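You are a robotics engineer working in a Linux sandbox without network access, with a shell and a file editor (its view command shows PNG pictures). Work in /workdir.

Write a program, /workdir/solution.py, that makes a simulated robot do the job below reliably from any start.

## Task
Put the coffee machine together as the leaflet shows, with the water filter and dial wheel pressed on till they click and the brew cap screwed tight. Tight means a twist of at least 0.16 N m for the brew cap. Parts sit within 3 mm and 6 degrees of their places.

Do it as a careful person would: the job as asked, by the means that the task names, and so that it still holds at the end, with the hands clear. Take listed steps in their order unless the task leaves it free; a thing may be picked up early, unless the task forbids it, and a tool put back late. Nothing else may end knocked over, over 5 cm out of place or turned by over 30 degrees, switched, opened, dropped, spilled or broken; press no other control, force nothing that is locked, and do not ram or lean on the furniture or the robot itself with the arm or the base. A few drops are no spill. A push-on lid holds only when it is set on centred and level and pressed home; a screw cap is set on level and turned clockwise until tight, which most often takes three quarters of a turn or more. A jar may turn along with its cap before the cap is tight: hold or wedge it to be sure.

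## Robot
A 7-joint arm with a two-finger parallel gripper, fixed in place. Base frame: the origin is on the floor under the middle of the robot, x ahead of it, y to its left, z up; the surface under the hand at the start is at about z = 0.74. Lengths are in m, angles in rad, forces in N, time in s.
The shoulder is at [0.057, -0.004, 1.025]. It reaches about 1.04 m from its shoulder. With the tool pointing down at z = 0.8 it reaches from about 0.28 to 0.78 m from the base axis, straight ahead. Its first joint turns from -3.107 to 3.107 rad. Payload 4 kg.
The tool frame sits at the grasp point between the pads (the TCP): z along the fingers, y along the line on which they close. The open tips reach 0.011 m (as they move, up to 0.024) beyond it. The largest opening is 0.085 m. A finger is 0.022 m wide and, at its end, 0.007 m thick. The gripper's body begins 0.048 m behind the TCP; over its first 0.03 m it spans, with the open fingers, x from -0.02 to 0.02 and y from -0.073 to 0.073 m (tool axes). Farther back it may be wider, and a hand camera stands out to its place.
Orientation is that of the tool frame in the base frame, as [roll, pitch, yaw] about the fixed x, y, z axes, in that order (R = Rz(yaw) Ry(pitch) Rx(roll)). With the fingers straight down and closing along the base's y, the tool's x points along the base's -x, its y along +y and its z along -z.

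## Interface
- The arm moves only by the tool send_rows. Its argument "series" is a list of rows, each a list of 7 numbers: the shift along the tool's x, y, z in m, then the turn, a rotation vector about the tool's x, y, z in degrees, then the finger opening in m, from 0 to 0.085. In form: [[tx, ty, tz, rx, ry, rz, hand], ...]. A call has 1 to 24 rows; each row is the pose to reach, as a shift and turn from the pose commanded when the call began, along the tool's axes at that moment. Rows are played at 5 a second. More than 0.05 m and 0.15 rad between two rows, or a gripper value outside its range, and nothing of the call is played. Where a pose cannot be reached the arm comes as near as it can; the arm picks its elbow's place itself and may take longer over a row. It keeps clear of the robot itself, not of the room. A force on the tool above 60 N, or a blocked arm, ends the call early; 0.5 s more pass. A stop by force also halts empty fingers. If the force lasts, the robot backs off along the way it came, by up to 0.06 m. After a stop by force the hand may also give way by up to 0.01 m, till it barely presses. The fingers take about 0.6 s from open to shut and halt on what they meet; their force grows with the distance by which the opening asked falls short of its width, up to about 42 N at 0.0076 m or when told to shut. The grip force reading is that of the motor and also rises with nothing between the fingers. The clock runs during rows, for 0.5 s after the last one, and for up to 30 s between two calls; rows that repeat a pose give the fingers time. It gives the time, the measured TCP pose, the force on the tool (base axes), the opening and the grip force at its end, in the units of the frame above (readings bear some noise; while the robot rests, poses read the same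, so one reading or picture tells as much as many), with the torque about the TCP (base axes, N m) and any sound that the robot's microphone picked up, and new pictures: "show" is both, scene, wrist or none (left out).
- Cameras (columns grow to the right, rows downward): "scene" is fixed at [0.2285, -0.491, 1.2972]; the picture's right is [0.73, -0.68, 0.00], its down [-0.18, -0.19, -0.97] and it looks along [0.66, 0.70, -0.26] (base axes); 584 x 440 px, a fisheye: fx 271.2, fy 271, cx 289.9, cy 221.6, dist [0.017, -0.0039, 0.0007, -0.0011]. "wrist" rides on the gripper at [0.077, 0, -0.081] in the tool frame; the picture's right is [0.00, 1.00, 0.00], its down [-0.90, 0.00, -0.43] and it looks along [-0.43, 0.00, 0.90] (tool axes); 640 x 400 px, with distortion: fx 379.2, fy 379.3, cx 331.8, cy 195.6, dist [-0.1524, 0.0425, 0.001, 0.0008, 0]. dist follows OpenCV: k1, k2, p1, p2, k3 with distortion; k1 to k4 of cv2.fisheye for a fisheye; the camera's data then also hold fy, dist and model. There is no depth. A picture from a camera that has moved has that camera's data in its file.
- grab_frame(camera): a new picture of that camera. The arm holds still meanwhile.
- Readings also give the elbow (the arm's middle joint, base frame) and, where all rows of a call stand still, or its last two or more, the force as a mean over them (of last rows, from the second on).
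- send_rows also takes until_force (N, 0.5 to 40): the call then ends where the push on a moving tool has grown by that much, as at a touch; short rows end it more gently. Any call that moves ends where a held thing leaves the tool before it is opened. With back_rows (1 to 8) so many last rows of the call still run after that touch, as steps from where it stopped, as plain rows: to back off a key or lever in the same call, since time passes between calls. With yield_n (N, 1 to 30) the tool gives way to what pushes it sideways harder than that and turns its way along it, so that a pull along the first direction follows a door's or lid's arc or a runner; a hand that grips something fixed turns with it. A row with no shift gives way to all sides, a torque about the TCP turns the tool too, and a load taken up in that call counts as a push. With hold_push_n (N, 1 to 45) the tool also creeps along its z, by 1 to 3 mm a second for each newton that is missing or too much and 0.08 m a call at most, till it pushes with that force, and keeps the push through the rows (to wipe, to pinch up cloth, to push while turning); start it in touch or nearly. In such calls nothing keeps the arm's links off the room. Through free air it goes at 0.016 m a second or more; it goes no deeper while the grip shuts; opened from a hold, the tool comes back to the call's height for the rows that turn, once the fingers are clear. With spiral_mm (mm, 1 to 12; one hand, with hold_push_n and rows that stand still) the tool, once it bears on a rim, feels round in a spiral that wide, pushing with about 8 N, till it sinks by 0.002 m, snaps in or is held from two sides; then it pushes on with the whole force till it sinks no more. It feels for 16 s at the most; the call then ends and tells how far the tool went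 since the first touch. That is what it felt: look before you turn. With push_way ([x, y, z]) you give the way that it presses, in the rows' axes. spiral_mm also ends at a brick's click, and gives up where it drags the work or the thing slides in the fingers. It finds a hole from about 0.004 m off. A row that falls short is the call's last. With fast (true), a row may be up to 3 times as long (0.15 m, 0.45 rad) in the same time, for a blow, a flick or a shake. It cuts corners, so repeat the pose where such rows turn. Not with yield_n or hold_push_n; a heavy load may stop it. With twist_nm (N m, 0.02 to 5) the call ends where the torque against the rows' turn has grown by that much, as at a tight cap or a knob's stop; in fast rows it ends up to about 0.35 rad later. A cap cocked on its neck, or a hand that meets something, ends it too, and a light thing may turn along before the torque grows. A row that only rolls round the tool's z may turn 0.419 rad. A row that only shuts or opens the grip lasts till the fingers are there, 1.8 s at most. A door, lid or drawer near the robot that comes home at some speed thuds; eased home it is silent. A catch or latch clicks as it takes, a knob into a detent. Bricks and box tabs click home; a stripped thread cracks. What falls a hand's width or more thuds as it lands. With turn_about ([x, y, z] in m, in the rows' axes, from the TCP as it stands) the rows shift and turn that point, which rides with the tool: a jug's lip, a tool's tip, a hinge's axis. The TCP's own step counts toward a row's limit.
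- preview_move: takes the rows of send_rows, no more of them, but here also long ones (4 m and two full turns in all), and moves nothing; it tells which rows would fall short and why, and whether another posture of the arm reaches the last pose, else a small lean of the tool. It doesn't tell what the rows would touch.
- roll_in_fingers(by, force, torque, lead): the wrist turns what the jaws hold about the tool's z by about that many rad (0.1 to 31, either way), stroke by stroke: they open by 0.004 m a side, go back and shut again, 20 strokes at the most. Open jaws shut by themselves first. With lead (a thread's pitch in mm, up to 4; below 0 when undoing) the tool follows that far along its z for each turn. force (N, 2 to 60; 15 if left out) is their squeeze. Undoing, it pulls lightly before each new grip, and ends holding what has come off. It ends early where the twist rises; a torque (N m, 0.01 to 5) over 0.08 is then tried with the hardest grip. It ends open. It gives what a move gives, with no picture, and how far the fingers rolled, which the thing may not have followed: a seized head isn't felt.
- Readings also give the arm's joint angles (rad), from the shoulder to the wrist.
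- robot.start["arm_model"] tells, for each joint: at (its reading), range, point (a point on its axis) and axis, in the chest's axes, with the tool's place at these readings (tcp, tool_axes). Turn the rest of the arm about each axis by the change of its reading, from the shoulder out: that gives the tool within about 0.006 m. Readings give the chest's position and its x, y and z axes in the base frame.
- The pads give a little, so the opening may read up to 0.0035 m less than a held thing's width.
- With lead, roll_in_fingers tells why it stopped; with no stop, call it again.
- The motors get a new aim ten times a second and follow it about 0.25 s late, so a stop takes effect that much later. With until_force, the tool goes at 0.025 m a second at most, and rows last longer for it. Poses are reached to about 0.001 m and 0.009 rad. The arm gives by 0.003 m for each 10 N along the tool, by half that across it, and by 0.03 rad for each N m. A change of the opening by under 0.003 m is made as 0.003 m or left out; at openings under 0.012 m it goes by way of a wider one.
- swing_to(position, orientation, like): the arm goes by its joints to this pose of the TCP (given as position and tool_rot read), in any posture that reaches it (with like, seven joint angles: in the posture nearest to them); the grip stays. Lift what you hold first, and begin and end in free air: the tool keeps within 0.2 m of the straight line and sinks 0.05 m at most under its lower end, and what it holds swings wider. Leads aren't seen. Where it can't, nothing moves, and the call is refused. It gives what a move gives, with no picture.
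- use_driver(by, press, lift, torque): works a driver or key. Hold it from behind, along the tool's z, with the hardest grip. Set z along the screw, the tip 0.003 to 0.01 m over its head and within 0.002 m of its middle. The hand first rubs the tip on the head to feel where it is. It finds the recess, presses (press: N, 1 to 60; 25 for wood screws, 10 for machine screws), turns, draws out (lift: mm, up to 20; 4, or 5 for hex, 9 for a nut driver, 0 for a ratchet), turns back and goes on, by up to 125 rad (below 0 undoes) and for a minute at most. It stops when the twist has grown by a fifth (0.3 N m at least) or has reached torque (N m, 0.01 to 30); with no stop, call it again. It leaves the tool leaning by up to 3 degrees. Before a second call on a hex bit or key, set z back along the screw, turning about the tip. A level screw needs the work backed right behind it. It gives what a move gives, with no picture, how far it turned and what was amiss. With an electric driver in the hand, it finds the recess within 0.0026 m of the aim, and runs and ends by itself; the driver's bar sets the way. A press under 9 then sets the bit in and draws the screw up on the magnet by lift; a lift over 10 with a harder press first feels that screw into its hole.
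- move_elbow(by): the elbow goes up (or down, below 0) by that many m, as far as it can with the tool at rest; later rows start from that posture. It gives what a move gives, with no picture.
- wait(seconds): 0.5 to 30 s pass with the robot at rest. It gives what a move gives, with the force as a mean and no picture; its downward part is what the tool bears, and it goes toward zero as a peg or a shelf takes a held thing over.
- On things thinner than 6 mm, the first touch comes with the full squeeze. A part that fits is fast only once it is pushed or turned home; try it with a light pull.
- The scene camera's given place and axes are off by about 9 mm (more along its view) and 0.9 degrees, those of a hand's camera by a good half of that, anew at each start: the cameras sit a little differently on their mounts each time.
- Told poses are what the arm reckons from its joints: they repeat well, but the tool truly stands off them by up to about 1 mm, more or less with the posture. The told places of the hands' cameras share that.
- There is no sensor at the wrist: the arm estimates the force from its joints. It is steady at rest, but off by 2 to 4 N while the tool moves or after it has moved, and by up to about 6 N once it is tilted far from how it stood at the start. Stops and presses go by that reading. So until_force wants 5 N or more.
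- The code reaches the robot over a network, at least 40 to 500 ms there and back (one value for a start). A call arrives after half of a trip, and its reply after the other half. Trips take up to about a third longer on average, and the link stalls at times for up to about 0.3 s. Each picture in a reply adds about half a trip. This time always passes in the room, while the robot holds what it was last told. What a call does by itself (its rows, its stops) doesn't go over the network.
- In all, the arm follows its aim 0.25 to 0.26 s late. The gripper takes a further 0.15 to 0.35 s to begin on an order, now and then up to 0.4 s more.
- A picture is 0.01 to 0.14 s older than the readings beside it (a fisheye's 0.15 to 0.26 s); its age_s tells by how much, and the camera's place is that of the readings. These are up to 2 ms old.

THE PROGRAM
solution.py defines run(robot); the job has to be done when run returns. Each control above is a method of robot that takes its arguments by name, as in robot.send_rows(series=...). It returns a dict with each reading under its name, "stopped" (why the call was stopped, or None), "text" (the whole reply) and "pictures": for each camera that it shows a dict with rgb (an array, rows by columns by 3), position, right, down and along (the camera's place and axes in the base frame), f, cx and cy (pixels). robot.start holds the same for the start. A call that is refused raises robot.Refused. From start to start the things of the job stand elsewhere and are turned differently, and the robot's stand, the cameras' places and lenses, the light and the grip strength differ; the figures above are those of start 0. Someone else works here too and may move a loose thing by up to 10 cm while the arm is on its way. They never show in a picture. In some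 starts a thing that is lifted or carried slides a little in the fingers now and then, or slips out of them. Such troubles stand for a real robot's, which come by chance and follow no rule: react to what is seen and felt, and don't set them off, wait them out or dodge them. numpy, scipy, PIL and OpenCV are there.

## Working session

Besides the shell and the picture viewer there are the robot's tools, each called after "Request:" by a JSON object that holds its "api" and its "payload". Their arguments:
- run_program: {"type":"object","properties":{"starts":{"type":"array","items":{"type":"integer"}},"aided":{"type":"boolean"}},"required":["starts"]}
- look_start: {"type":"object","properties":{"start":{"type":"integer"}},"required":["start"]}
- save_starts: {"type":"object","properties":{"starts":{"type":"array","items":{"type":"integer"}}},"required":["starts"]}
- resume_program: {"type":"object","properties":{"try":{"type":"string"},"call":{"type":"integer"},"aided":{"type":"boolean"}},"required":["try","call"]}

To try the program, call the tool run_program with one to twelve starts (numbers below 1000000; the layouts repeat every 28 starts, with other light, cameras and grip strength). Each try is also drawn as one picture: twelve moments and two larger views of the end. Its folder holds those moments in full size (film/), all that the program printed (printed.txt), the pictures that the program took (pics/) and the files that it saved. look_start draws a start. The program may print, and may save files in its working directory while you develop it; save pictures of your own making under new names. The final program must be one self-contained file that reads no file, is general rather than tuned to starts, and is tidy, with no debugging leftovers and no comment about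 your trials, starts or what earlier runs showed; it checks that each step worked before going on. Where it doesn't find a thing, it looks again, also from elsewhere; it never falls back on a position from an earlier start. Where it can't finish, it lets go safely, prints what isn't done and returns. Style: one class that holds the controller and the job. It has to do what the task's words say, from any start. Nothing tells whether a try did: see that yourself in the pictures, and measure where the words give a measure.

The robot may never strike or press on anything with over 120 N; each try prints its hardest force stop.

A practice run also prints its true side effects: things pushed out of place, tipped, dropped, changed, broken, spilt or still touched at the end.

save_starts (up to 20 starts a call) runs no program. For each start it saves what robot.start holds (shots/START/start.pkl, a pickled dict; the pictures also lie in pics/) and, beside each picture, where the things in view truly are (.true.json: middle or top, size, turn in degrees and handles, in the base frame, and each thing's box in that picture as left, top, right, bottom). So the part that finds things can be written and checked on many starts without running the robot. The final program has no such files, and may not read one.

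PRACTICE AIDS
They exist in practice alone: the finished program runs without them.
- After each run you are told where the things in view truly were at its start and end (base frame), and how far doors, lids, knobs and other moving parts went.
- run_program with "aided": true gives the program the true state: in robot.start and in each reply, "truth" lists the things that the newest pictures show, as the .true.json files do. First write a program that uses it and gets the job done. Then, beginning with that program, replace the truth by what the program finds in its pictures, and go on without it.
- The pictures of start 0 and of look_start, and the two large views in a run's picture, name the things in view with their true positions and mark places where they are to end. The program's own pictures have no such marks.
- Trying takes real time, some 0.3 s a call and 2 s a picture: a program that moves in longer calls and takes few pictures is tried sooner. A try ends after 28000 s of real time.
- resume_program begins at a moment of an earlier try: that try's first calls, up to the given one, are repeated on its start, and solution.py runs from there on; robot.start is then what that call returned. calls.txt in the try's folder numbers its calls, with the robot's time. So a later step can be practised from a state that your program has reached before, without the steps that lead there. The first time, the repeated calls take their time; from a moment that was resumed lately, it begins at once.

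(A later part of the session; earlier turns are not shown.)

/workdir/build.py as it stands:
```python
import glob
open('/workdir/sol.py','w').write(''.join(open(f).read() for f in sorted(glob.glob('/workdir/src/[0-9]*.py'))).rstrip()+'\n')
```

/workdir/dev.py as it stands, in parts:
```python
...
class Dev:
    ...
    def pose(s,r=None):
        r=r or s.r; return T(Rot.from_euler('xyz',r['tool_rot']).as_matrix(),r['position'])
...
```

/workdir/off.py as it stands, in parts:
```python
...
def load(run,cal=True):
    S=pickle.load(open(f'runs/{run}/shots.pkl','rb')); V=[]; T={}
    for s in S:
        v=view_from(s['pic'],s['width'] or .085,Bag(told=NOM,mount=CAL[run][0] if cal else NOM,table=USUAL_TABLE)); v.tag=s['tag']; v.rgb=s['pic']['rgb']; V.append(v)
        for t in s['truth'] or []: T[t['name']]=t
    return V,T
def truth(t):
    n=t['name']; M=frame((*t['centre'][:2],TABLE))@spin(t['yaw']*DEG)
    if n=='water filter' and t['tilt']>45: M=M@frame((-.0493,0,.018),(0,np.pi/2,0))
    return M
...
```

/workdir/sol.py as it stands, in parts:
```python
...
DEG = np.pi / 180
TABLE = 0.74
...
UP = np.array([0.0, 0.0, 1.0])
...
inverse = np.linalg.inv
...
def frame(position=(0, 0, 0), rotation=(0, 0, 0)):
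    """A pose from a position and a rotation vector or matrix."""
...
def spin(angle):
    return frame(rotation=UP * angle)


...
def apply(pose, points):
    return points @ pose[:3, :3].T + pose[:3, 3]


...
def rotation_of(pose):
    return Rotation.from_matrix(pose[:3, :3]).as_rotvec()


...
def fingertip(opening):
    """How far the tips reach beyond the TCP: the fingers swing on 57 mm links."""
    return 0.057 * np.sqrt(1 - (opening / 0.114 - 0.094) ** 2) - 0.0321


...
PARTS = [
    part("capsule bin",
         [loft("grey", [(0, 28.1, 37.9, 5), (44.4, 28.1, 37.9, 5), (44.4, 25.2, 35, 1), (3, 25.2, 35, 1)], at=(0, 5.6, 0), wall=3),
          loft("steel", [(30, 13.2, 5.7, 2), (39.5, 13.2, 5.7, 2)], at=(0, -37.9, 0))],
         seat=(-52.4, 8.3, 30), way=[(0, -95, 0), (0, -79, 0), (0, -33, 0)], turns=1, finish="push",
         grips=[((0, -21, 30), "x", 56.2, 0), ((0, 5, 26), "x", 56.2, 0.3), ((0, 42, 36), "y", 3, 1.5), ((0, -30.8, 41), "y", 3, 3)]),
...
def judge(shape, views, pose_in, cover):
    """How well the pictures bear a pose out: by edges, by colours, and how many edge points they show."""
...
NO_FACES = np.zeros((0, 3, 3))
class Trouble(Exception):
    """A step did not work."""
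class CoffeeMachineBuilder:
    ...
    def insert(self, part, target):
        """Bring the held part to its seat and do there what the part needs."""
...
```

```bash
cd /workdir && cat src/50_job.py
```

```text
# ---------------------------------------------------------------- the job

SIGHT = 18 * DEG  # between the fingers and a line of sight that passes them freely
SWEEP = 18 * DEG  # between the pictures of a survey
ON_TABLE = np.array([1, 1, 0, 0, 0, 20.0])  # how a thing on the table may be off, for each metre of doubt
IN_FINGERS = np.array([4 * MM, MM, 4 * MM, DEG, 7 * DEG, DEG])
NO_FACES = np.zeros((0, 3, 3))


class Trouble(Exception):
    """A step did not work."""


class CoffeeMachineBuilder:
    def __init__(self, robot):
        self.robot = robot
        self.arm = arm_from(robot.start)
        self.held = None
        self.clicks = 0
        self.take(robot.start)
        self.opening = OPEN
        told = inverse(self.tool) @ camera_pose(robot.start["pictures"]["wrist"])
        self.camera = Bag(told=told, mount=told, table=USUAL_TABLE)
        self.machine = None
        self.ground = None
        self.places = {}
        self.seated = []

    # ------------------------------------------------------------ moving

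    def take(self, reply):
        """Note a reply's readings. Returns whether the call was stopped."""
        self.tool = frame(reply["position"], Rotation.from_euler("xyz", reply["tool_rot"]).as_matrix())
        self.joints, self.width = np.array(reply["joint angles"]), reply["width"]
        self.force, self.moment = np.array(reply["force"]), np.array(reply["moment"])
        self.clicks += "click" in reply["text"]
        if self.held and self.width < max(self.held.width - 6 * MM, 0.4 * self.held.width):
            self.places[self.held.part.name] = self.tool @ self.held.pose
            self.held = None
            raise Trouble("it slipped out of the fingers")
        return bool(reply["stopped"])

    def follow(self, poses, **guards):
        """Pass through the poses and come to rest. Returns whether the tool was stopped on the way."""
        poses = [*poses, poses[-1]]
        for first in range(0, len(poses), 24):
            steps = inverse(self.tool) @ np.array(poses[first:first + 24])
            rows = [[*step[:3, 3].tolist(), *(rotation_of(step) / DEG).tolist(), self.opening] for step in steps]
            if self.take(self.robot.send_rows(series=rows, **guards)):
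                return True
        return False

    def move(self, *goals, step=0.02, **guards):
        poses = [self.tool]
        for goal in goals:
            poses += line(poses[-1], goal, step)
        if self.follow(poses[1:], **guards):
            raise Trouble("the hand met something")

    def settle(self, goal):
        """Take out what the arm is off by after a move."""
        for _ in range(3):
            if norm(self.tool[:3, 3] - goal[:3, 3]) > 0.25 * MM or norm(rotation_of(inverse(goal) @ self.tool)) > 0.2 * DEG:
                self.move(goal, goal)

    def set_fingers(self, opening):
        self.opening = float(opening)
        self.take(self.robot.send_rows(series=[[0, 0, 0, 0, 0, 0, self.opening]] * 3))

    def load_points(self):
        return apply(self.held.pose, self.held.part.shape.skin) if self.held else np.zeros((0, 3))

    def rise(self, pose, load):
        """Poses from this one up to where hand and load pass over everything."""
        tallest = max([0.145] + [apply(pose, shape.skin)[:, 2].max() - TABLE for shape, pose in self.things()])
        height = TABLE + tallest + 0.04 + norm(load, axis=1).max(initial=0.04) - pose[2, 3]
        return [within_reach(self.arm, shifted(pose, UP * z)) for z in np.linspace(0, height, int(height / 0.03) + 2)[1:]] if height > 0 else [pose]

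    def go(self, goal, onward=()):
        """Travel to a pose in free air, in a posture from which the arm can follow the onward poses."""
        load = self.load_points()
        swivel = strain(self.arm, np.array([goal, *onward])).argmin()
        points = np.concatenate([hand_points(round(self.width, 3)), load])
        if np.abs(postures(self.arm, goal)[swivel] - self.joints).max() < 0.6 and self.clearance(line(self.tool, goal), points) > 0.012:
            return self.move(goal)
        way_up, way_down = self.rise(self.tool, load), self.rise(goal, load)[::-1]
        if way_up[-1] is not self.tool:
            self.move(*way_up, step=0.035)
        start, end = self.joints, postures(self.arm, way_down[0])[swivel]
        pieces = int(abs(end[0] - start[0]) / 1.1) + 1
        for piece in range(1, pieces + 1):
            joints = start + (end - start) * piece / pieces
            self.swing(way_down[0] if piece == pieces else self.rise(tool_at(self.arm, joints), load)[-1], joints)
        if way_down[0] is not goal:
            self.move(*way_down[1:], goal, step=0.035)

    def swing(self, goal, joints):
        try:
            reply = self.robot.swing_to(position=goal[:3, 3].tolist(), like=np.clip(joints, *self.arm.limits.T).tolist(),
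                                        orientation=Rotation.from_matrix(goal[:3, :3]).as_euler("xyz").tolist())
        except self.robot.Refused:
            return self.move(goal, step=0.035)
        if self.take(reply):
            raise Trouble("the hand met something")

    # ------------------------------------------------------------ what stands where

    def things(self, but=None):
        """Shape and pose of all that is known and not in the hand."""
        poses = {**self.places, **{part.name: self.machine @ part.seat for part in self.seated}}
        known = [(part.shape, poses[part.name]) for part in PARTS
                 if part.name in poses and part is not but and not (self.held and part is self.held.part)]
        return known + ([(MACHINE, self.machine)] if self.machine is not None else [])

    def clearance(self, tools, points, but=None):
        """How near the points on the tool come to anything, at any of these poses."""
        points = np.concatenate([apply(tool, points) for tool in tools])
        gap = points[:, 2].min() - TABLE
        for shape, pose in self.things(but):
            for solid in shape.solids:
                near = points[norm(points - (pose @ solid.pose)[:3, 3], axis=1) < norm(solid.half) + 0.03]
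                gap = distance(solid, pose, near).min(initial=gap)
        return gap

    def cover(self, but=None, machine=True):
        """A function that gives the faces which may hide something in a view."""
        faces = [apply(pose, shape.faces) for shape, pose in self.things(but) if machine or shape is not MACHINE]
        faces = np.concatenate([NO_FACES, *faces])
        if self.held and self.held.part is not but:
            load = apply(inverse(self.camera.mount) @ self.held.pose, self.held.part.shape.faces)
            return lambda view: np.concatenate([apply(view.from_base, faces), load])
        return lambda view: apply(view.from_base, faces)

    def map_table(self, views):
        """Mark where the table is bare or bears known things. Far-off rest is taken for a steep hill."""
        cells = table_cells(self.arm.shoulder + (0.3, 0, 0), 1.0, 0.005)
        bare = sum(sample((likeness(view.colour, "table") - 0.4) * view.free, warp(view, cells)) for view in views) > 0.1
        bare |= distance(MACHINE.solids[0], self.machine, cells.reshape(-1, 3)).reshape(bare.shape) < 0.02
        bare = cv2.morphologyEx(np.uint8(bare), cv2.MORPH_OPEN, np.ones((4, 4)))
        table = cv2.morphologyEx(bare, cv2.MORPH_CLOSE, cv2.getStructuringElement(cv2.MORPH_ELLIPSE, (29, 29)))
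        inside, outside = (0.005 * cv2.distanceTransform(mask, cv2.DIST_L2, 5) for mask in (table, 1 - table))
        far = norm((cells - self.arm.shoulder)[..., :2], axis=2) > 0.6
        self.ground = Bag(cells=cells, inside=inside, hill=np.minimum(1.6 * outside, 0.28) * far)

    def on_ground(self, layer, points):
        return sample(layer, (points[:, :2] - self.ground.cells[0, 0, :2]) / 0.005)

    # ------------------------------------------------------------ seeing

    def picture(self):
        return view_from(self.robot.grab_frame(camera="wrist")["pictures"]["wrist"], self.width, self.camera)

    def bearing(self, point):
        return np.arctan2(*(point - self.arm.shoulder)[1::-1])

    def look(self, target, heading, slant, span):
        """A picture of the target from that far off, with the camera slanted toward the heading."""
        options = []
        for turn, less in product((0, 25, -25, 50, -50), (0, 15, 30, 45)):
            tool = pointing_down(heading + turn * DEG, slant - SIGHT - less * DEG)
            aim = self.camera.mount[:3, 3] + span * np.array([-np.sin(SIGHT), 0, np.cos(SIGHT)])
            wanted = shifted(tool, target - tool[:3, :3] @ aim)
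            tool = within_reach(self.arm, wanted)
            options.append((min(strain(self.arm, tool[None]).min(), 9) / 3 + abs(turn) / 60 + less / 25 + 8 * norm(tool - wanted) / span, tool))
        tool = min(options, key=lambda option: option[0])[1]
        while self.clearance([tool], hand_points(OPEN)) < 0.03 or self.intrusion([tool]) > 0:
            tool = within_reach(self.arm, shifted(tool, UP * 0.015))
        self.go(tool)
        return self.picture()

    def intrusion(self, tools):
        """How deep the hand reaches into the hills."""
        if self.ground is None:
            return 0
        points = np.concatenate([apply(tool, hand_points(OPEN)[::3]) for tool in tools])
        return max(0, (self.on_ground(self.ground.hill, points) + TABLE - points[:, 2]).max())

    def overhead(self, bearing, radius):
        target = (*(self.arm.shoulder[:2] + radius * np.array([np.cos(bearing), np.sin(bearing)])), TABLE)
        return self.look(np.array(target), bearing + np.pi / 2, 0, 0.47)

    def find_machine(self):
        """Look to ever wider sides for the red body, and take pictures from all round it."""
        first = self.bearing(self.tool[:3, 3])
        for side in (0, -1, 1, -2, 2, -3, 3):
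            view = self.overhead(first + side * 1.5 * SWEEP, 0.55)
            cells = table_cells(view.tool[:2, 3], 0.4, 0.005) + UP * 0.135
            red = sample(likeness(view.colour, "red") * view.free, warp(view, cells)) > 0.6
            red = cv2.erode(np.uint8(red), np.ones((7, 7))) > 0
            if red.sum() < 10:
                continue
            target = np.median(cells[red], 0) - UP * 0.135
            bearing = self.bearing(target)
            views = [self.look(target, bearing + heading, 0, 0.47) for heading in (np.pi / 2, np.pi / 4)]
            for pose in candidates(relief(views, target, 0.32, 0.004), MACHINE, np.eye(4), 1):
                self.machine = pose
                views += [self.look(pose[:3, 3] + UP * 0.05, bearing + heading * DEG, slant * DEG, 0.36)
                          for heading, slant in ((140, 35), (80, 8), (15, 30), (-35, 5), (-85, 35), (-140, 10))]
                if self.calibrate(views):
                    return
        raise Trouble("the machine was not found")

    def calibrate(self, views):
        """Fit the machine's place and the camera's mount together."""
        spread = np.concatenate([5 * MM * ON_TABLE, np.array([4, 4, 7, 11, 11, 11]) * MM])
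        for reaches in ((12, 8, 6, 4, 3), (3, 2, 2)):
            machine, mount = self.machine, self.camera.mount
            x = fit(MACHINE_HULL, views, lambda view, x: inverse(view.tool @ mount @ frame(x[6:9], x[9:])) @ nudged(machine, x, machine[:3, 3]),
                    spread, lambda view: NO_FACES, reaches)
            self.machine, self.camera.mount = nudged(machine, x, machine[:3, 3]), mount @ frame(x[6:9], x[9:])
            self.camera.table = np.median([view.table for view in views], 0)
            views, spread = [view_from(view.picture, view.opening, self.camera) for view in views], spread / 2
        return judge(MACHINE, views, lambda view: view.from_base @ self.machine, lambda view: NO_FACES).score > 0.3

    def refit(self, shape, pose, views, spread, cover):
        """The pose that suits the views best near this one, and how well it does."""
        pivot = apply(pose, shape.points.mean(0))
        x = fit(shape, views, lambda view, x: view.from_base @ nudged(pose, x, pivot), spread, cover)
        pose = nudged(pose, x, pivot)
        return Bag(pose=pose, **vars(judge(shape, views, lambda view: view.from_base @ pose, cover)))

    def refit_loose(self, part, pose, views, doubt):
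        """The same for a part on the table, trying both ways round where its ends differ."""
        middle = apply(pose, part.middle)
        views = [view for view in views if norm(apply(view.from_base, middle)[:2]) < apply(view.from_base, middle)[2]]
        ends = (0, np.pi) if part.turns == 1 or abs(pose[2, 2]) < 0.9 else (0,)
        return max((self.refit(part.shape, nudged(pose, np.array([0, 0, 0, 0, 0, end]), middle), views, doubt * ON_TABLE, self.cover(part)) for end in ends),
                   key=lambda found: found.score)

    def detect(self, parts, views, centre, half, toppled=False):
        """Search a square of the table for these parts, and note those that are found."""
        ground, found = relief(views, centre, half), []
        for part in parts:
            self.places.pop(part.name, None)
        for part in parts:
            for rest in part.rests:
                for pose in candidates(ground, part.shape, rest.pose, 8) if toppled or rest.usual else ():
                    if self.is_vacant(part, pose):
                        found.append((part, self.refit_loose(part, pose, views, 3 * MM)))
        for part, best in sorted(found, key=lambda pair: -pair[1].score):
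            if best.score > 0.3 and part.name not in self.places and self.is_vacant(part, best.pose):
                self.places[part.name] = best.pose

    def is_vacant(self, part, pose):
        """Whether the part could lie there: on the table, and not within another thing."""
        middle = apply(pose, part.middle)[None]
        return self.on_ground(self.ground.inside, middle)[0] > 0.004 and all(
            distance(solid, other, apply(pose, part.shape.skin)).min() > -min(4 * MM, solid.wall / 3 or 1)
            for shape, other in self.things(part) for solid in shape.solids)

    def survey(self, parts, radius=0.55, toppled=False):
        """Sweep the table to both sides of the machine and find these parts."""
        middle = self.bearing(self.machine[:3, 3])
        views = [self.overhead(middle + side * SWEEP, radius) for side in np.arange(-3.5, 4)]
        if self.ground is None:
            self.map_table(views)
        self.detect(parts, views, self.arm.shoulder + 0.4 * apply(spin(middle), np.eye(3)[0]), 0.72, toppled)

    def inspect(self, part, pose):
        """Two pictures of a part, from its side and from above."""
        target, bearing = apply(pose, part.middle), self.bearing(pose[:3, 3])
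        side = np.arctan2(pose[1, 0], pose[0, 0]) if part.turns else bearing + np.pi / 2
        side = bearing + (side - bearing + np.pi / 2) % np.pi - np.pi / 2
        return [self.look(target, side, 40 * DEG, 0.28), self.look(target, bearing + (side - bearing) / 2, 0, 0.3)]

    def locate(self, part):
        """Measure a loose part afresh, searching ever wider if it is not where it was."""
        last = self.places.get(part.name)
        for search in (None, 0.2, 0.62, 0.46, 0.55):
            if search == 0.2 and last is not None:
                target, bearing = np.array([*last[:2, 3], TABLE]), self.bearing(last[:3, 3])
                views = [self.look(target, bearing + heading * DEG, 5 * DEG, 0.42) for heading in (80, 0, -80)]
                self.detect([part], views, target, 0.3, toppled=True)
            elif search and search != 0.2:
                self.survey([part], search, toppled=search != 0.62)
            if part.name in self.places:
                found = self.refit_loose(part, self.places[part.name], self.inspect(part, self.places[part.name]), 4 * MM)
                if found.score > 0.3:
                    self.places[part.name] = found.pose
                    return
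                del self.places[part.name]
        raise Trouble("it was not found")

    def measure_load(self, view):
        """Find how the held part sits in the fingers."""
        held, to_camera = self.held, inverse(self.camera.mount)

        def pose_in(_, x):
            return to_camera @ nudged(held.pose, x, UP * 0.012)
        x = fit(held.part.shape, [view], pose_in, IN_FINGERS, lambda _: NO_FACES)
        if norm(x[3:]) < 2.5 * DEG:
            x = fit(held.part.shape, [view], pose_in, IN_FINGERS * (1, 1, 1, 0.3, 0.07, 0.4), lambda _: NO_FACES)
        if judge(held.part.shape, [view], lambda view: pose_in(view, x), lambda _: NO_FACES).edge > 0.25:
            held.pose = nudged(held.pose, x, UP * 0.012)

    def measure_machine(self, view):
        """The machine's pose as this picture has it, which takes out the arm's own error there."""
        found = self.refit(MACHINE, self.machine, [view], np.array([2, 2, 0.7, 2, 2, 6]) * MM, self.cover(machine=False))
        return found.pose if found.edge > 0.2 else self.machine

    # ------------------------------------------------------------ planning

    def backed(self, tool, by=0.05):
        return tool @ frame(-UP * by)

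    def site(self, part, poses, way):
        """A function that rates a grasp for handling the part at the best of these poses, and lower bounds for it."""
        tools = np.array(poses)[None] @ np.array([grasp.pose for grasp in part.grasps])[:, None]
        tilt = np.arccos(np.clip(-tools[..., 2, 2], -1, 1))
        ends = shifted(tools[tilt < 62 * DEG], way[-1])
        paths = np.stack([shifted(ends, offset - way[-1]) for offset in way] + [self.backed(ends, 0.025), self.backed(ends)], 1)
        bounds = np.full(tilt.shape, np.inf)
        bounds[tilt < 62 * DEG] = strain(self.arm, paths).min(-1) if len(ends) else 0
        bounds += 1.2 * (tilt / (45 * DEG)) ** 2

        def rate(index):
            grasp, best = part.grasps[index], Bag(cost=np.inf)
            load = apply(inverse(grasp.pose), part.shape.skin)
            for k in np.argsort(bounds[index]):
                if bounds[index, k] >= best.cost:
                    break
                path = [shifted(tools[index, k], offset) for offset in way]
                parting = [path[-1], self.backed(path[-1], 0.025), self.backed(path[-1])]
                opening = grasp.wide if len(way) == 2 else min(OPEN, grasp.width + 0.007)
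                gap = min(self.clearance(path, hand_points(grasp.width), part), self.clearance(parting, hand_points(opening), part))
                if gap > 0.8 * MM:
                    above = self.clearance(self.rise(path[0], load), np.concatenate([hand_points(grasp.width)[::4], load]), part)
                    cost = bounds[index, k] + 2.5 * np.exp(-gap / 0.004) + 3 * np.exp(-above / 0.004) + 60 * self.intrusion(path)
                    if above > 0 and cost < best.cost:
                        best = Bag(cost=cost, pose=poses[k], way=way)
            return best
        return Bag(rate=cache(rate), bounds=bounds.min(1))

    def free_spot(self, part):
        """A bare place on the table within easy reach."""
        cells = self.ground.cells[::3, ::3].reshape(-1, 3)
        room = self.ground.inside[::3, ::3].ravel()
        for shape, pose in self.things(part):
            for solid in shape.solids:
                room = np.minimum(room, distance(solid, pose, cells + UP * 0.01))
        out = norm((cells - self.arm.shoulder)[:, :2], axis=1)
        away = norm(cells - self.places[part.name][:3, 3], axis=1)
        return cells[np.argmax(np.minimum(room, 0.11) - 0.5 * np.maximum(np.abs(out - 0.5) - 0.08, 0) - 0.04 * away)]

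    def plan(self, part):
        """The best grasp, with where to take the part: to its seat, or else to a better start on the table."""
        pose = self.places[part.name]
        source = self.site(part, pose @ part.twins, np.array(down(0.03, 0)))
        seat = self.site(part, self.machine @ part.seat @ part.twins, part.way @ self.machine[:3, :3].T)
        targets = [(0, seat)]
        spot, flips = frame(self.free_spot(part)), round(np.arccos(np.clip(pose[2, 2], -1, 1)) / (np.pi / 2))
        for rest in part.rests:
            if rest.flips < max(flips, 1):
                poses = [spot @ spin(angle * DEG) @ rest.pose for angle in range(0, 360, 20)]
                targets.append(((2 if flips else 4) + 3 * rest.flips, self.site(part, poses, np.array(down(0.02, 0)))))
        options = sorted(((extra + grasp.cost + source.bounds[index] + target.bounds[index], extra, index, target)
                          for extra, target in targets for index, grasp in enumerate(part.grasps)), key=lambda option: option[0])
        best = Bag(cost=np.inf)
        for bound, extra, index, target in options:
            if bound >= best.cost:
                break
            if bound - source.bounds[index] + source.rate(index).cost < best.cost:
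                cost = extra + part.grasps[index].cost + source.rate(index).cost + target.rate(index).cost
                if cost < best.cost:
                    best = Bag(cost=cost, grasp=part.grasps[index], source=source.rate(index), target=target.rate(index), direct=target is seat)
        if best.cost == np.inf:
            raise Trouble("no grasp is free")
        return best
```

```bash
cd /workdir && cat src/60_handle.py; cat t7.py; cat off.py
```

```text
    # ------------------------------------------------------------ handling

    def pick(self, part, plan):
        grasp, pose = plan.grasp, plan.source.pose
        self.set_fingers(grasp.wide)
        self.go(self.backed(pose @ grasp.pose), [pose @ grasp.pose])
        found = self.refit(part.shape, pose, [self.picture()], 3 * MM * ON_TABLE, self.cover(part))
        if found.score < 0.25:
            raise Trouble("it is no longer where it was")
        self.places[part.name], tool = found.pose, found.pose @ grasp.pose
        self.move(self.backed(tool, 0.04))
        self.move(tool, step=0.005, until_force=9)
        self.settle(tool)
        self.set_fingers(0)
        if not max(grasp.width - 5 * MM, 0.2 * grasp.width) < self.width < grasp.width + 3 * MM:
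            self.let_go(grasp.wide)
            raise Trouble("the fingers missed it")
        self.held = Bag(part=part, width=self.width, pose=inverse(grasp.pose))
        self.move(shifted(tool, UP * 0.03), step=0.01)

    def let_go(self, opening=None):
        """Open the fingers and draw them back."""
        if self.held:
            self.places[self.held.part.name] = self.tool @ self.held.pose
        self.held = None
        self.set_fingers(opening or min(OPEN, self.width + 0.009))
        self.move(self.backed(self.tool), step=0.01)

    def bring(self, pose, way, on_machine):
        """Carry the load to the start of its way and measure it. Returns the tool's poses along the way."""
        tools = [shifted(pose, offset) @ inverse(self.held.pose) for offset in way]
        self.go(tools[0], tools[1:])
        for _ in range(3):
            view = self.picture()
            self.measure_load(view)
            seen = self.measure_machine(view) @ inverse(self.machine) @ pose if on_machine else pose
            tools = [shifted(seen, offset) @ inverse(self.held.pose) for offset in way]
            if self.clearance(tools, hand_points(round(self.width + MM, 3))) < -1.5 * MM or strain(self.arm, np.array(tools)).min() == np.inf:
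                raise Trouble("it sits askew in the fingers")
            if norm((inverse(self.tool) @ tools[0] - np.eye(4))[:3] * (0.05, 0.05, 0.05, 1)) < 4 * MM:
                break
            self.move(tools[0])
        return tools

    def advance(self, goal, way, force):
        """Push on toward the goal and a little beyond. Returns how far short of it the tool ends."""
        self.follow(line(self.tool, shifted(goal, way * MM), 0.002), until_force=force)
        return (goal - self.tool)[:3, 3] @ way

    def press(self, way, force, **more):
        """Bear along this way with that force for a moment."""
        self.follow([self.tool] * 7, hold_push_n=force, push_way=(way @ self.tool[:3, :3]).tolist(), **more)

    def set_aside(self, target):
        tools = self.bring(target.pose, target.way, on_machine=False)
        self.move(shifted(tools[-1], UP * 0.005), step=0.005, until_force=7)
        self.advance(tools[-1], -UP, 6)
        self.let_go()

    def insert(self, part, target):
        """Bring the held part to its seat and do there what the part needs."""
        way = unit(target.way[-1] - target.way[-2])
        for attempt in range(3):
            tools = self.bring(target.pose, target.way, on_machine=True)
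            self.move(*tools[1:-1], step=0.005, until_force=9)
            self.settle(tools[-2])
            short = self.advance(tools[-1], way, 10)
            if part.finish == "click":
                home = self.click_home(way)
            elif part.finish == "screw":
                home = self.screw()
            else:
                if short > 2 * MM:
                    self.press(way, 9, spiral_mm=4)
                    short = (tools[-1] - self.tool)[:3, 3] @ way
                home = short < 2 * MM
            if home:
                break
            self.move(*tools[-2::-1], step=0.005)
        else:
            raise Trouble("it would not go in")
        seated = shifted(self.tool @ self.held.pose, -target.way[-1])
        self.let_go()
        if part.finish == "push":
            self.push_home(seated, way)

    def click_home(self, way):
        before = self.clicks
        for force in (14, 22, 30, 38):
            self.press(way, force)
            if self.clicks > before:
                return True
        return False

    def push_home(self, pose, way):
        """Push the bin the rest of its way with shut fingers on its handle."""
        tool = frame(rotation=self.tool[:3, :3])
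        tip = tool[:3, 2] * fingertip(0)
        touch = shifted(tool, apply(pose, np.array([0, -43.6, 30]) * MM) - tip - way * 0.011 * abs(tool[2, 2]))
        ready = shifted(touch, -way * 0.048)
        self.move(self.backed(ready))
        self.set_fingers(0)
        self.move(ready)
        self.move(shifted(touch, -way * 0.004), step=0.004, until_force=12)
        self.advance(touch, way, 8)
        self.move(shifted(touch, -way * 0.02))
        self.move(self.backed(self.tool))

    def screw(self):
        return True

    def check(self, part, views):
        """Where the part is seen at its seat, and whether it is home."""
        machine = self.measure_machine(views[0])
        found = self.refit(part.shape, machine @ part.seat, views, np.array([1.5, 1.5, 2.5, 30, 30, 30]) * MM, self.cover(part))
        off = inverse(machine @ part.seat) @ found.pose
        found.off = off
        found.home = True
        return found

    def fit_part(self, part):
        for _ in range(4):
            self.set_fingers(OPEN)
            self.locate(part)
            plan = self.plan(part)
            self.pick(part, plan)
            if plan.direct:
                self.insert(part, plan.target)
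                if self.check(part, [self.picture()]).home:
                    self.seated.append(part)
                    return
            else:
                self.set_aside(plan.target)

    def build(self):
        self.find_machine()
        self.survey(PARTS)
        for part in PARTS:
            self.fit_part(part)


def run(robot):
    CoffeeMachineBuilder(robot).build()
from t6 import *
import json
def layout(s):
    th={}
    for c in ('scene','wrist'):
        for t in json.load(open(f'shots/{s}/pics/000_{c}.true.json'))['things']: th[t['name']]=t
    return th
def describe(B,p,pl):
    g=pl.grasp; z=g.pose[:3,2]; lean=np.degrees(np.arctan2(-g.pose[2,0],-z[2]))
    return '%-7s w%.0f l%.0f at%s g%.1f s%.1f t%.1f%s'%(p.name.split()[1],g.width*1e3,lean,np.round(apply(g.pose,UP*fingertip(g.width))*1e3).astype(int),g.cost,pl.source.cost,pl.target.cost,'' if pl.direct else ' STAGE')
if __name__=='__main__':
  for s in range(int(sys.argv[1]),28,2):
    T=layout(s); B=builder('start%d'%s); B.machine=truth(T['coffee machine'])
    cells=table_cells(B.arm.shoulder+(.3,0,0),1,.005); a=B.bearing(B.machine[:3,3]); a=0 if a<.45 else np.pi/4
    d=cells@np.array([np.cos(a),np.sin(a),0]); e=cells@np.array([-np.sin(a),np.cos(a),0])
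    B.ground=Bag(cells=cells,inside=np.float32(np.minimum(np.minimum(d-.28,.75-d),.55-abs(e))),hill=np.zeros(cells.shape[:2],np.float32))
    B.places={p.name:truth(T[p.name]) for p in PARTS if p.name in T}; t0=time.time(); o=[]
    for p in PARTS:
        if p.name not in B.places: B.places[p.name]=np.eye(4); B.places[p.name]=frame(B.free_spot(p))
        for k in range(3):
            try: pl=B.plan(p)
            except Trouble as ex: o.append('%s FAIL'%p.name); break
            if pl.cost>float(sys.argv[2]) or (not pl.direct and p.name!='water filter'): o.append(describe(B,p,pl))
            if pl.direct: break
            B.places[p.name]=pl.target.pose
        B.seated.append(p)
    print(s,'%.0fs'%(time.time()-t0),' | '.join(o),flush=True)
from sol import *
import pickle,glob,time,dev,sys
NOM=frame(dev.CAMP,Rotation.from_matrix(dev.CAMR).as_matrix())
NONE=np.zeros((0,3,3))
P={p.name:p for p in PARTS}
CAL=pickle.load(open('cal.pkl','rb'))
def load(run,cal=True):
    S=pickle.load(open(f'runs/{run}/shots.pkl','rb')); V=[]; T={}
    for s in S:
        v=view_from(s['pic'],s['width'] or .085,Bag(told=NOM,mount=CAL[run][0] if cal else NOM,table=USUAL_TABLE)); v.tag=s['tag']; v.rgb=s['pic']['rgb']; V.append(v)
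        for t in s['truth'] or []: T[t['name']]=t
    return V,T
def truth(t):
    n=t['name']; M=frame((*t['centre'][:2],TABLE))@spin(t['yaw']*DEG)
    if n=='water filter' and t['tilt']>45: M=M@frame((-.0493,0,.018),(0,np.pi/2,0))
    return M
def err(A,B,turns=1):
    d=(A[:3,3]-B[:3,3])*1e3; a=rotation_of(A@inverse(B))[2]/DEG
    if turns==2: a=(a+90)%180-90
    return np.r_[d[:2],a*(turns>0)]
RUNS=sorted(r.split('/')[1] for r in glob.glob('runs/00[78]_*'))
```

```bash
cd /workdir && cat dev.py view.py mm.py t6.py; ls start0 start0/pics shots/0 shots/0/pics; cat shots/0/pics/000_scene.true.json | head -c 2500
```

```text
import numpy as np, pickle, cv2, json
from scipy.spatial.transform import Rotation as Rot
def rv(v): return cv2.Rodrigues(np.asarray(v,float))[0]
def Rz(a): return rv([0,0,a])
def T(R,p):
    M=np.eye(4); M[:3,:3]=R; M[:3,3]=p; return M
def log(R): return Rot.from_matrix(R).as_rotvec()
def down(yaw,tilt=0):
    """tool down, its x (camera side) toward yaw; tilt about tool y"""
    return Rz(yaw)@np.diag([1,-1,-1.])@rv([0,tilt,0])
class Kin:
    def __init__(s,st):
        m=st['arm_model']; s.at=np.array(m['at']); s.rng=np.array(m['range'])
        C=np.array(st['chest axes']).T; c=np.array(st['chest position'])
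        s.pt=np.array(m['point'])@C.T+c; s.ax=np.array(m['axis'])@C.T; s.ax/=np.linalg.norm(s.ax,axis=1)[:,None]
        s.T0=T(Rot.from_euler('xyz',st['tool_rot']).as_matrix(),st['position'])
    def fk(s,q):
        R=np.eye(3);t=np.zeros(3);P=[];A=[]
        for p,a,d in zip(s.pt,s.ax,q-s.at):
            P.append(R@p+t);A.append(R@a); Q=rv(a*d); t=R@(p-Q@p)+t; R=R@Q
        return T(R,t)@s.T0,np.array(P),np.array(A)
    def ik(s,M,q0,it=60):
        q=np.array(q0,float); lo,hi=s.rng[:,0]+.03,s.rng[:,1]-.03; lo[3]=0.15
        lo[6]=-9;hi[6]=9
        for i in range(it):
            F,P,A=s.fk(q); e=np.r_[M[:3,3]-F[:3,3],0.3*log(M[:3,:3]@F[:3,:3].T)]
            J=np.vstack([np.cross(A,F[:3,3]-P).T,0.3*A.T]); Ji=J.T@np.linalg.inv(J@J.T+1e-4*np.eye(6))
            z=np.zeros(7); z[2]=-0.3*q[2]*(i<it-15)
            dq=Ji@e+z-Ji@(J@z); dq*=min(1,.4/np.abs(dq).max()); q=np.clip(q+dq,lo,hi)
        q[6]=(q[6]+np.pi)%(2*np.pi)-np.pi
        return q,np.linalg.norm(e)
    def solve(s,M):
        w=M[:3,3]-0.31*M[:3,2]-s.pt[1]
        return s.ik(M,[np.arctan2(w[1],w[0]),.7,0,1.3,0,1.1,0])
CAMP=np.array([0.077,0,-0.081]); CAMR=np.column_stack([[0,1,0],[-.9026,0,-.4305],[-.4305,0,.9026]])
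class Dev:
    def __init__(s,robot):
        s.rb=robot; s.r=robot.start; s.cmd=s.pose(); s.w=0.085; s.shots=[]; s.truth={}
        s.kin=Kin(robot.start) if 'arm_model' in robot.start else Kin(pickle.load(open('/workdir/shots/0/start.pkl','rb')))
        s.upd(s.r)
    def upd(s,r):
        s.r=r
        for t in r.get('truth',[]) or []: s.truth[t['name']]=t
    def pose(s,r=None):
        r=r or s.r; return T(Rot.from_euler('xyz',r['tool_rot']).as_matrix(),r['position'])
    def move(s,M,w=None,step=.04,rstep=.13,hold=1,**kw):
        if w is not None: s.w=w
        while True:
            D=np.linalg.inv(s.cmd)@M; d=D[:3,3]; v=log(D[:3,:3])
            n=int(max(1,np.ceil(np.linalg.norm(d)/step),np.ceil(np.linalg.norm(v)/rstep))); m=min(n,24-hold)
            ks=list(range(1,m+1))+[m]*(hold if m==n else 0)
            rows=[[float(x) for x in (*(d*k/n),*np.degrees(v*k/n),s.w)] for k in ks]
            s.upd(s.rb.send_rows(series=rows,**kw))
            s.cmd=s.cmd@T(rv(v*m/n),d*m/n)
            if s.r['stopped']: s.cmd=s.pose(); print('STOP',s.r['stopped']); return s.r
            if m==n: return s.r
    def swing(s,M,q=None):
        if q is None: q,e=s.kin.solve(M)
        s.upd(s.rb.swing_to(position=[float(x) for x in M[:3,3]],orientation=[float(x) for x in Rot.from_matrix(M[:3,:3]).as_euler('xyz')],like=[float(x) for x in np.clip(q,-3.05,3.05)]))
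        s.cmd=M.copy(); return s.r
    def shot(s,tag,cam='wrist'):
        r=s.rb.grab_frame(camera=cam); s.upd({**s.r,**r})
        s.shots.append(dict(tag=tag,tool=s.pose(),pic=r['pictures'][cam],truth=r.get('truth'),width=s.r.get('width')))
        return r
    def save(s): pickle.dump(s.shots,open('shots.pkl','wb'))
    def campose(s,target,yaw,elev,dist):
        """camera at azimuth yaw from target, elev = angle from the vertical"""
        R=down(yaw,-(elev-np.radians(25.5))); a=R@CAMR[:,2]
        return T(R,np.array(target)-a*dist-R@CAMP)
import sys,pickle,cv2,numpy as np
from dev import *
def load(run): return pickle.load(open(f'runs/{run}/shots.pkl','rb'))
def tone(im,g=.6):
    im=im.astype(np.float32)/255; im=im/np.percentile(im,99.7); return (np.clip(im,0,1)**g*255).astype(np.uint8)
def mont(T,cols,out):
    T=list(T)+[np.zeros_like(T[0])]*(-len(T)%cols)
    cv2.imwrite(out,np.vstack([np.hstack(T[i*cols:i*cols+cols]) for i in range(len(T)//cols)]))
if __name__=='__main__':
    out,tag,crop,sc,cols=sys.argv[1],sys.argv[2].split(','),int(sys.argv[3]),float(sys.argv[4]),int(sys.argv[5]); T=[]
    for run in sys.argv[6:]:
        for i,s in enumerate(load(run)):
            if any(t in s['tag'] for t in tag):
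                im=tone(s['pic']['rgb'][...,::-1])
                if crop: im=im[200-crop:200+crop,330-crop:330+crop]
                im=cv2.resize(im[::-1,::-1],None,fx=sc,fy=sc,interpolation=cv2.INTER_CUBIC); cv2.putText(im,f'{run[4:]}:{i}',(5,15),0,.5,(0,255,255)); T.append(im)
    mont(T,cols,out); print(len(T))
import sys,cv2,numpy as np
# usage: mm.py out cols scale rot files...
out,cols,sc,rot=sys.argv[1],int(sys.argv[2]),float(sys.argv[3]),int(sys.argv[4])
T=[]
for f in sys.argv[5:]:
    im=cv2.imread(f)
    if rot: im=im[::-1,::-1].copy()
    im=cv2.resize(im,None,fx=sc,fy=sc,interpolation=cv2.INTER_CUBIC if sc>1 else cv2.INTER_AREA)
    if T and im.shape!=T[0].shape: im=cv2.resize(im,T[0].shape[1::-1])
    cv2.putText(im,f.split('/')[-1][:-4],(5,15),0,0.45,(0,255,255)); T.append(im)
T+=[np.zeros_like(T[0])]*(-len(T)%cols)
cv2.imwrite(out,np.vstack([np.hstack(T[i*cols:i*cols+cols]) for i in range(len(T)//cols)]))
from off import *
import view as VV
def builder(run,start=None):
    st=pickle.load(open('shots/%d/start.pkl'%int(run.split('start')[1]),'rb'))
    return CoffeeMachineBuilder(Bag(start=st))
if __name__=='__main__':
  tiles=[]
  for run in RUNS:
    V,T=load(run); B=builder(run); B.camera.mount,B.machine=CAL[run]; b=B.bearing(B.machine[:3,3]); t0=time.time()
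    V=[v for v in V if v.tag!='cal' and abs(B.bearing(v.tool[:3,3])-b)<72*DEG]
    B.map_table(V); B.detect(PARTS,V,B.arm.shoulder+.4*np.array([np.cos(b),np.sin(b),0]),.72)
    bad=[]
    for p in PARTS:
        if p.name not in B.places: bad.append('no '+p.name); continue
        e=apply(B.places[p.name],p.middle)-T[p.name]['centre']
        if norm(e)>.004: bad.append((p.name,(e*1e3).round()))
    print(run,bad,'%.0fs'%(time.time()-t0),flush=True)
    im=np.dstack([B.ground.hill*900,(B.ground.inside>0)*90+B.ground.inside*600,0*B.ground.hill]).clip(0,255).astype(np.uint8)
    for n,t in T.items():
        c=np.array([[x,y,0] for x,y in((1,1),(1,-1),(-1,-1),(-1,1))])*t['size']/2; c=apply(frame(t['centre'])@spin(t['yaw']*DEG),c)
        cv2.polylines(im,[((c[:,:2]-B.ground.cells[0,0,:2])/.005).astype(np.int32)],True,(0,0,255))
    tiles.append(im[::-1])
  VV.mont(tiles,4,'a.png')
shots/0:
pics
start.pkl

shots/0/pics:
000_scene.json
000_scene.png
000_scene.true.json
000_wrist.json
000_wrist.png
000_wrist.true.json

start0:
pics

start0/pics:
000_scene.json
000_scene.png
000_wrist.json
000_wrist.png
{"time_s": 0.0, "things": [{"name": "coffee machine", "centre": [0.426, -0.056, 0.811], "size": [0.22, 0.232, 0.143], "yaw": -71.0, "tilt": 0, "foot_top_z": [0.74, 0.883], "box": [157, 303, 291, 436]}, {"name": "capsule bin", "centre": [0.395, 0.453, 0.762], "size": [0.056, 0.087, 0.045], "yaw": 109.0, "tilt": 0, "foot_top_z": [0.74, 0.785], "box": [140, 286, 166, 312]}, {"name": "drip cup", "centre": [0.442, 0.184, 0.756], "size": [0.058, 0.08, 0.032], "yaw": -113.0, "tilt": 0, "foot_top_z": [0.74, 0.772], "box": [179, 318, 205, 344]}, {"name": "drip grid", "centre": [0.448, 0.316, 0.747], "size": [0.058, 0.08, 0.014], "yaw": 79.0, "tilt": 0, "foot_top_z": [0.74, 0.754], "box":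 [168, 304, 193, 323]}, {"name": "water tank", "centre": [0.503, -0.27, 0.797], "size": [0.085, 0.058, 0.115], "yaw": 11.0, "tilt": 0, "foot_top_z": [0.74, 0.855], "box": [293, 370, 340, 436]}, {"name": "tank lid", "centre": [0.47, -0.477, 0.752], "size": [0.085, 0.058, 0.025], "yaw": 119.0, "tilt": 0, "foot_top_z": [0.74, 0.765], "box": [354, 453, 419, 501]}, {"name": "brew chamber", "centre": [0.612, 0.344, 0.764], "size": [0.044, 0.044, 0.048], "yaw": -76.0, "tilt": 0, "foot_top_z": [0.74, 0.788], "box": [209, 284, 221, 301]}, {"name": "coffee capsule", "centre": [0.315, 0.149, 0.755], "size": [0.032, 0.032, 0.03], "yaw": 47.0, "tilt": 0, "foot_top_z": [0.74, 0.77], "box": [154, 345, 169, 360]}, {"name": "coffee spout", "centre": [0.587, -0.385, 0.756], "size": [0.024, 0.078, 0.032], "yaw": 112.0, "tilt": 0, "foot_top_z": [0.74, 0.772], "box": [370, 399, 389, 434]}, {"name": "water filter", "centre": [0.315, -0.28, 0.758], "size": [0.036, 0.036, 0.099], "yaw": -76.0, "tilt": 90, "foot_top_z": [0.74, 0.776], "box": [220, 445, 273, 483]}, {"name": "brew cap", "centre": [0.653, 0.116, 0.766], "size": [0.06, 0.06, 0.052], "yaw": 59.0, "tilt": 0, "foot_top_z": [0.74, 0.792], "box": [250, 305, 269, 327]}, {"name": "dial wheel", "centre": [0.495, -0.387, 0.749], "size": [0.032, 0.032, 0.019], "yaw": 15.0, "tilt": 0, "foot_top_z": [0.74, 0.759], "box": [345, 438, 364, 456]}, {"name": "leaflet", "centre": [0.81, 0.222, 0.873], "size": [0.42, 0.193, 0.265], "yaw": -91.0, "tilt": 0, "foot_top_z": [0.74, 1.005], "box": [227, 216, 333, 326]}]}
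```

View /workdir/start0/pics/000_scene.png

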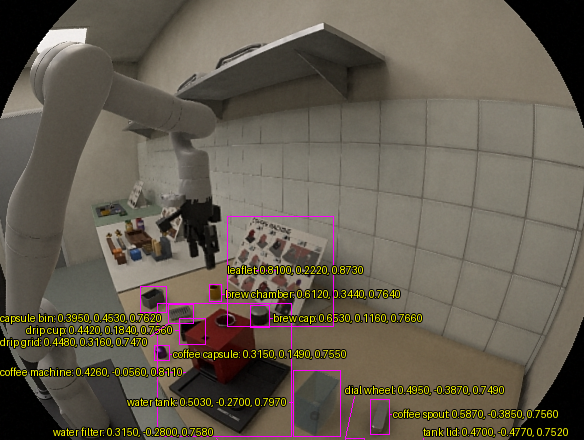

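```bash
cd /workdir && cat > wrap.py <<'EOF'
"""development wrapper: logs, truth errors, state for resume"""
import sys, pickle, time, traceback, os
import numpy as np
import sol
from sol import *
P={p.name:p for p in PARTS}
LOG=open('log.txt','w'); REP=open('replies.txt','w')
def f(v,k=1e3,d=1): return '['+' '.join('%.*f'%(d,x*k) for x in np.ravel(v))+']'
def pf(M): return f(M[:3,3])+f(rotation_of(M),1/DEG)
class Proxy:
    def __init__(s,robot,n=0):
        s.robot=robot; s.start=robot.start; s.Refused=robot.Refused; s.n=n; s.truth={}; s.fresh=set(); s.t=0; s.pics=[]; s.last=robot.start; s.note(robot.start)
    def note(s,r):
        if r.get('truth'):
            s.fresh={t['name'] for t in r['truth']}
            for t in r['truth']: s.truth[t['name']]=t
        s.t=r.get('t',s.t)
    def __getattr__(s,name):
        def call(**kw):
            s.n+=1
            short={k:(v if k!='series' else '%d rows last %s'%(len(v),np.round(v[-1],4).tolist())) for k,v in kw.items()}
            try: r=getattr(s.robot,name)(**kw)
            except s.Refused as e:
                log('REFUSED',name,str(e)[:200]); raise
            s.note(r); s.last=r
            REP.write('#%d %s %s\n%s\n'%(s.n,name,short,r['text'] if name!='grab_frame' else '')); REP.flush()
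            extra=[k for k in r if k not in ('stopped','text','t','position','tool_rot','force','mean force','moment','width','grasp_force','joint angles','elbow','truth','pictures','chest position','chest axes')]
            if r.get('stopped') or extra: log('  >',name,'stopped=%s'%str(r.get('stopped'))[:110],{k:r[k] for k in extra},'F',r.get('force'))
            return r
        return call
RB=None
def log(*a):
    LOG.write('%4d %5.0f '%(RB.n,RB.t)+' '.join(str(x) for x in a)+'\n'); LOG.flush()
def tpose(t):
    return frame((*t['centre'][:2],TABLE))@spin(t['yaw']*DEG)
class Dev(CoffeeMachineBuilder):
    def terr(s,part,pose):
        t=RB.truth.get(part.name)
        if not t or part.name not in RB.fresh: return '-'
        yaw=np.arctan2(pose[1,0],pose[0,0])/DEG-t['yaw']
        return 'err'+f(apply(pose,part.middle)-t['centre'])+(' yaw%.1f'%((yaw+180/part.turns)%(360/part.turns)-180/part.turns) if part.turns else '')+' tilt%s'%t['tilt']
    def inmachine(s,part):
        t=RB.truth.get(part.name); m=RB.truth.get('coffee machine')
        if not t or part.name not in RB.fresh: return '-'
        return 'TRUE c'+f(apply(inverse(tpose(m)),np.array(t['centre'])),d=0)+' exp'+f(apply(part.seat,part.middle),d=0)+' ft'+f(np.array(t['foot_top_z'])-TABLE,d=0)+' yaw%.0f tilt%s'%((t['yaw']-m['yaw']+180)%360-180,t['tilt'])
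    def save(s,tag):
        d={k:v for k,v in vars(s).items() if k not in('robot','seated','held')}
        d['seated']=[p.name for p in s.seated]; d['held']=s.held and Bag(**{**vars(s.held),'part':s.held.part.name})
        pickle.dump(d,open('state%d.pkl'%RB.n,'wb')); log('== STATE',tag)
    def picture(s):
        v=super().picture()
        RB.pics.append(dict(n=RB.n,pic=v.picture,width=s.width,truth=RB.last.get('truth'),machine=s.machine,places=dict(s.places),seated=[p.name for p in s.seated],
             held=s.held and (s.held.part.name,s.held.pose.copy()),who=sys._getframe(1).f_code.co_name,camera=Bag(**vars(s.camera))))
        if KEEP: pickle.dump(RB.pics[-1],open('view%d.pkl'%RB.n,'wb'))
        RB.pics.clear()
        return v
    def find_machine(s):
        super().find_machine(); t=RB.truth.get('coffee machine')
        log('machine',pf(s.machine),'err',t and pf(inverse(tpose(t))@s.machine),'mount',pf(inverse(s.camera.told)@s.camera.mount))
    def survey(s,parts,*a,**k):
        super().survey(parts,*a,**k); log('survey',a,k,'missing',[p.name for p in parts if p.name not in s.places])
    def locate(s,part,*a,**k):
        r=super().locate(part,*a,**k); log('located',part.name,f(s.places[part.name][:3,3],d=0),s.terr(part,s.places[part.name])); return r
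    def plan(s,part,*a,**k):
        t0=time.process_time(); pl=super().plan(part,*a,**k); g=pl.grasp; z=g.pose[:3,2]
        log('plan w%.0f lean%.0f at%s g%.1f s%.1f t%.1f%s %.0fs'%(g.width*1e3,np.degrees(np.arctan2(-g.pose[2,0],-z[2])),f(apply(g.pose,UP*fingertip(g.width)),d=0),g.cost,pl.source.cost,pl.target.cost,'' if pl.direct else ' STAGE',time.process_time()-t0))
        return pl
    def pick(s,part,plan):
        super().pick(part,plan); log('picked width %.1f force %s'%(s.width*1e3,RB.last.get('grasp_force')))
    def measure_load(s,view,*a,**k):
        before=s.held.pose; r=super().measure_load(view,*a,**k); p=s.held.part
        j=judge(p.shape,[view],lambda v:inverse(s.camera.mount)@s.held.pose,lambda _:NO_FACES)
        d=s.held.pose@inverse(before)
        log('  load moved',f(apply(s.held.pose,p.middle)-apply(before,p.middle)),f(rotation_of(d),1/DEG),'e%.2f c%.2f n%d'%(j.edge,j.colour,j.count),s.terr(p,s.tool@s.held.pose)); return r
    def measure_machine(s,view,*a,**k):
        old=s.machine; m=super().measure_machine(view,*a,**k); log('  machine seen',pf(inverse(old)@m)); return m
    def advance(s,goal,way,force,*a,**k):
        r=super().advance(goal,way,force,*a,**k); log('  advance short %.1f'%(r*1e3),'off',f((s.tool-goal)[:3,3]),'F',f(s.force,1)); return r
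    def press(s,way,force,**k):
        a=s.tool; r=super().press(way,force,**k); log('  press',force,k,'moved',f((s.tool-a)[:3,3]),'F',f(s.force,1),'clicks',s.clicks); return r
    def let_go(s,*a,**k):
        if s.held and s.machine is not None: log('  letgo at',pf(inverse(s.machine@s.held.part.seat)@s.tool@s.held.pose)[:40],'F',f(s.force,1))
        return super().let_go(*a,**k)
    def check(s,part,*a,**k):
        r=super().check(part,*a,**k); log('  check',part.name,pf(r.off),'e%.2f c%.2f n%d'%(r.edge,r.colour,r.count),r.home,s.inmachine(part)); return r
    def fit_part(s,part,*a,**k):
        s.save(part.name); return super().fit_part(part,*a,**k)
KEEP=True
_init=Trouble.__init__
def _tinit(self,*a): _init(self,*a); log('!! TROUBLE',*a,'in',sys._getframe(1).f_code.co_name,'<',sys._getframe(2).f_code.co_name,'<',sys._getframe(3).f_code.co_name)
Trouble.__init__=_tinit
def begin(robot,cls=None,state=None):
    global RB
    cls=cls or Dev
    if state is None:
        RB=Proxy(robot); return cls(RB)
    RB=Proxy(robot,int(state.split('state')[-1][:-4])); B=cls.__new__(cls); d=pickle.load(open(state,'rb')); vars(B).update(d); B.robot=RB
    B.seated=[P[n] for n in B.seated]
    if B.held: B.held.part=P[B.held.part]
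    return B
EOF
cat > solution.py <<'EOF'
import sys
sys.path.insert(0,'/workdir')
def run(robot):
    import wrap, traceback
    from wrap import log, PARTS, Trouble
    B=wrap.begin(robot)
    B.find_machine(); B.survey(PARTS)
    for part in PARTS:
        try: B.fit_part(part)
        except Trouble:
            B.save('trouble'); break
    B.save('end')
EOF
python3 build.py; sed -n 1,12p runs/008_start*/calls.txt | head -14
```

```text
1 1.2 s send_rows
2 14.4 s swing_to
3 17.6 s swing_to
4 17.7 s grab_frame
5 19.6 s swing_to
6 19.7 s grab_frame
7 21.6 s swing_to
8 21.7 s grab_frame
9 23.6 s swing_to
10 23.8 s grab_frame
11 25.7 s swing_to
12 25.8 s grab_frame
```

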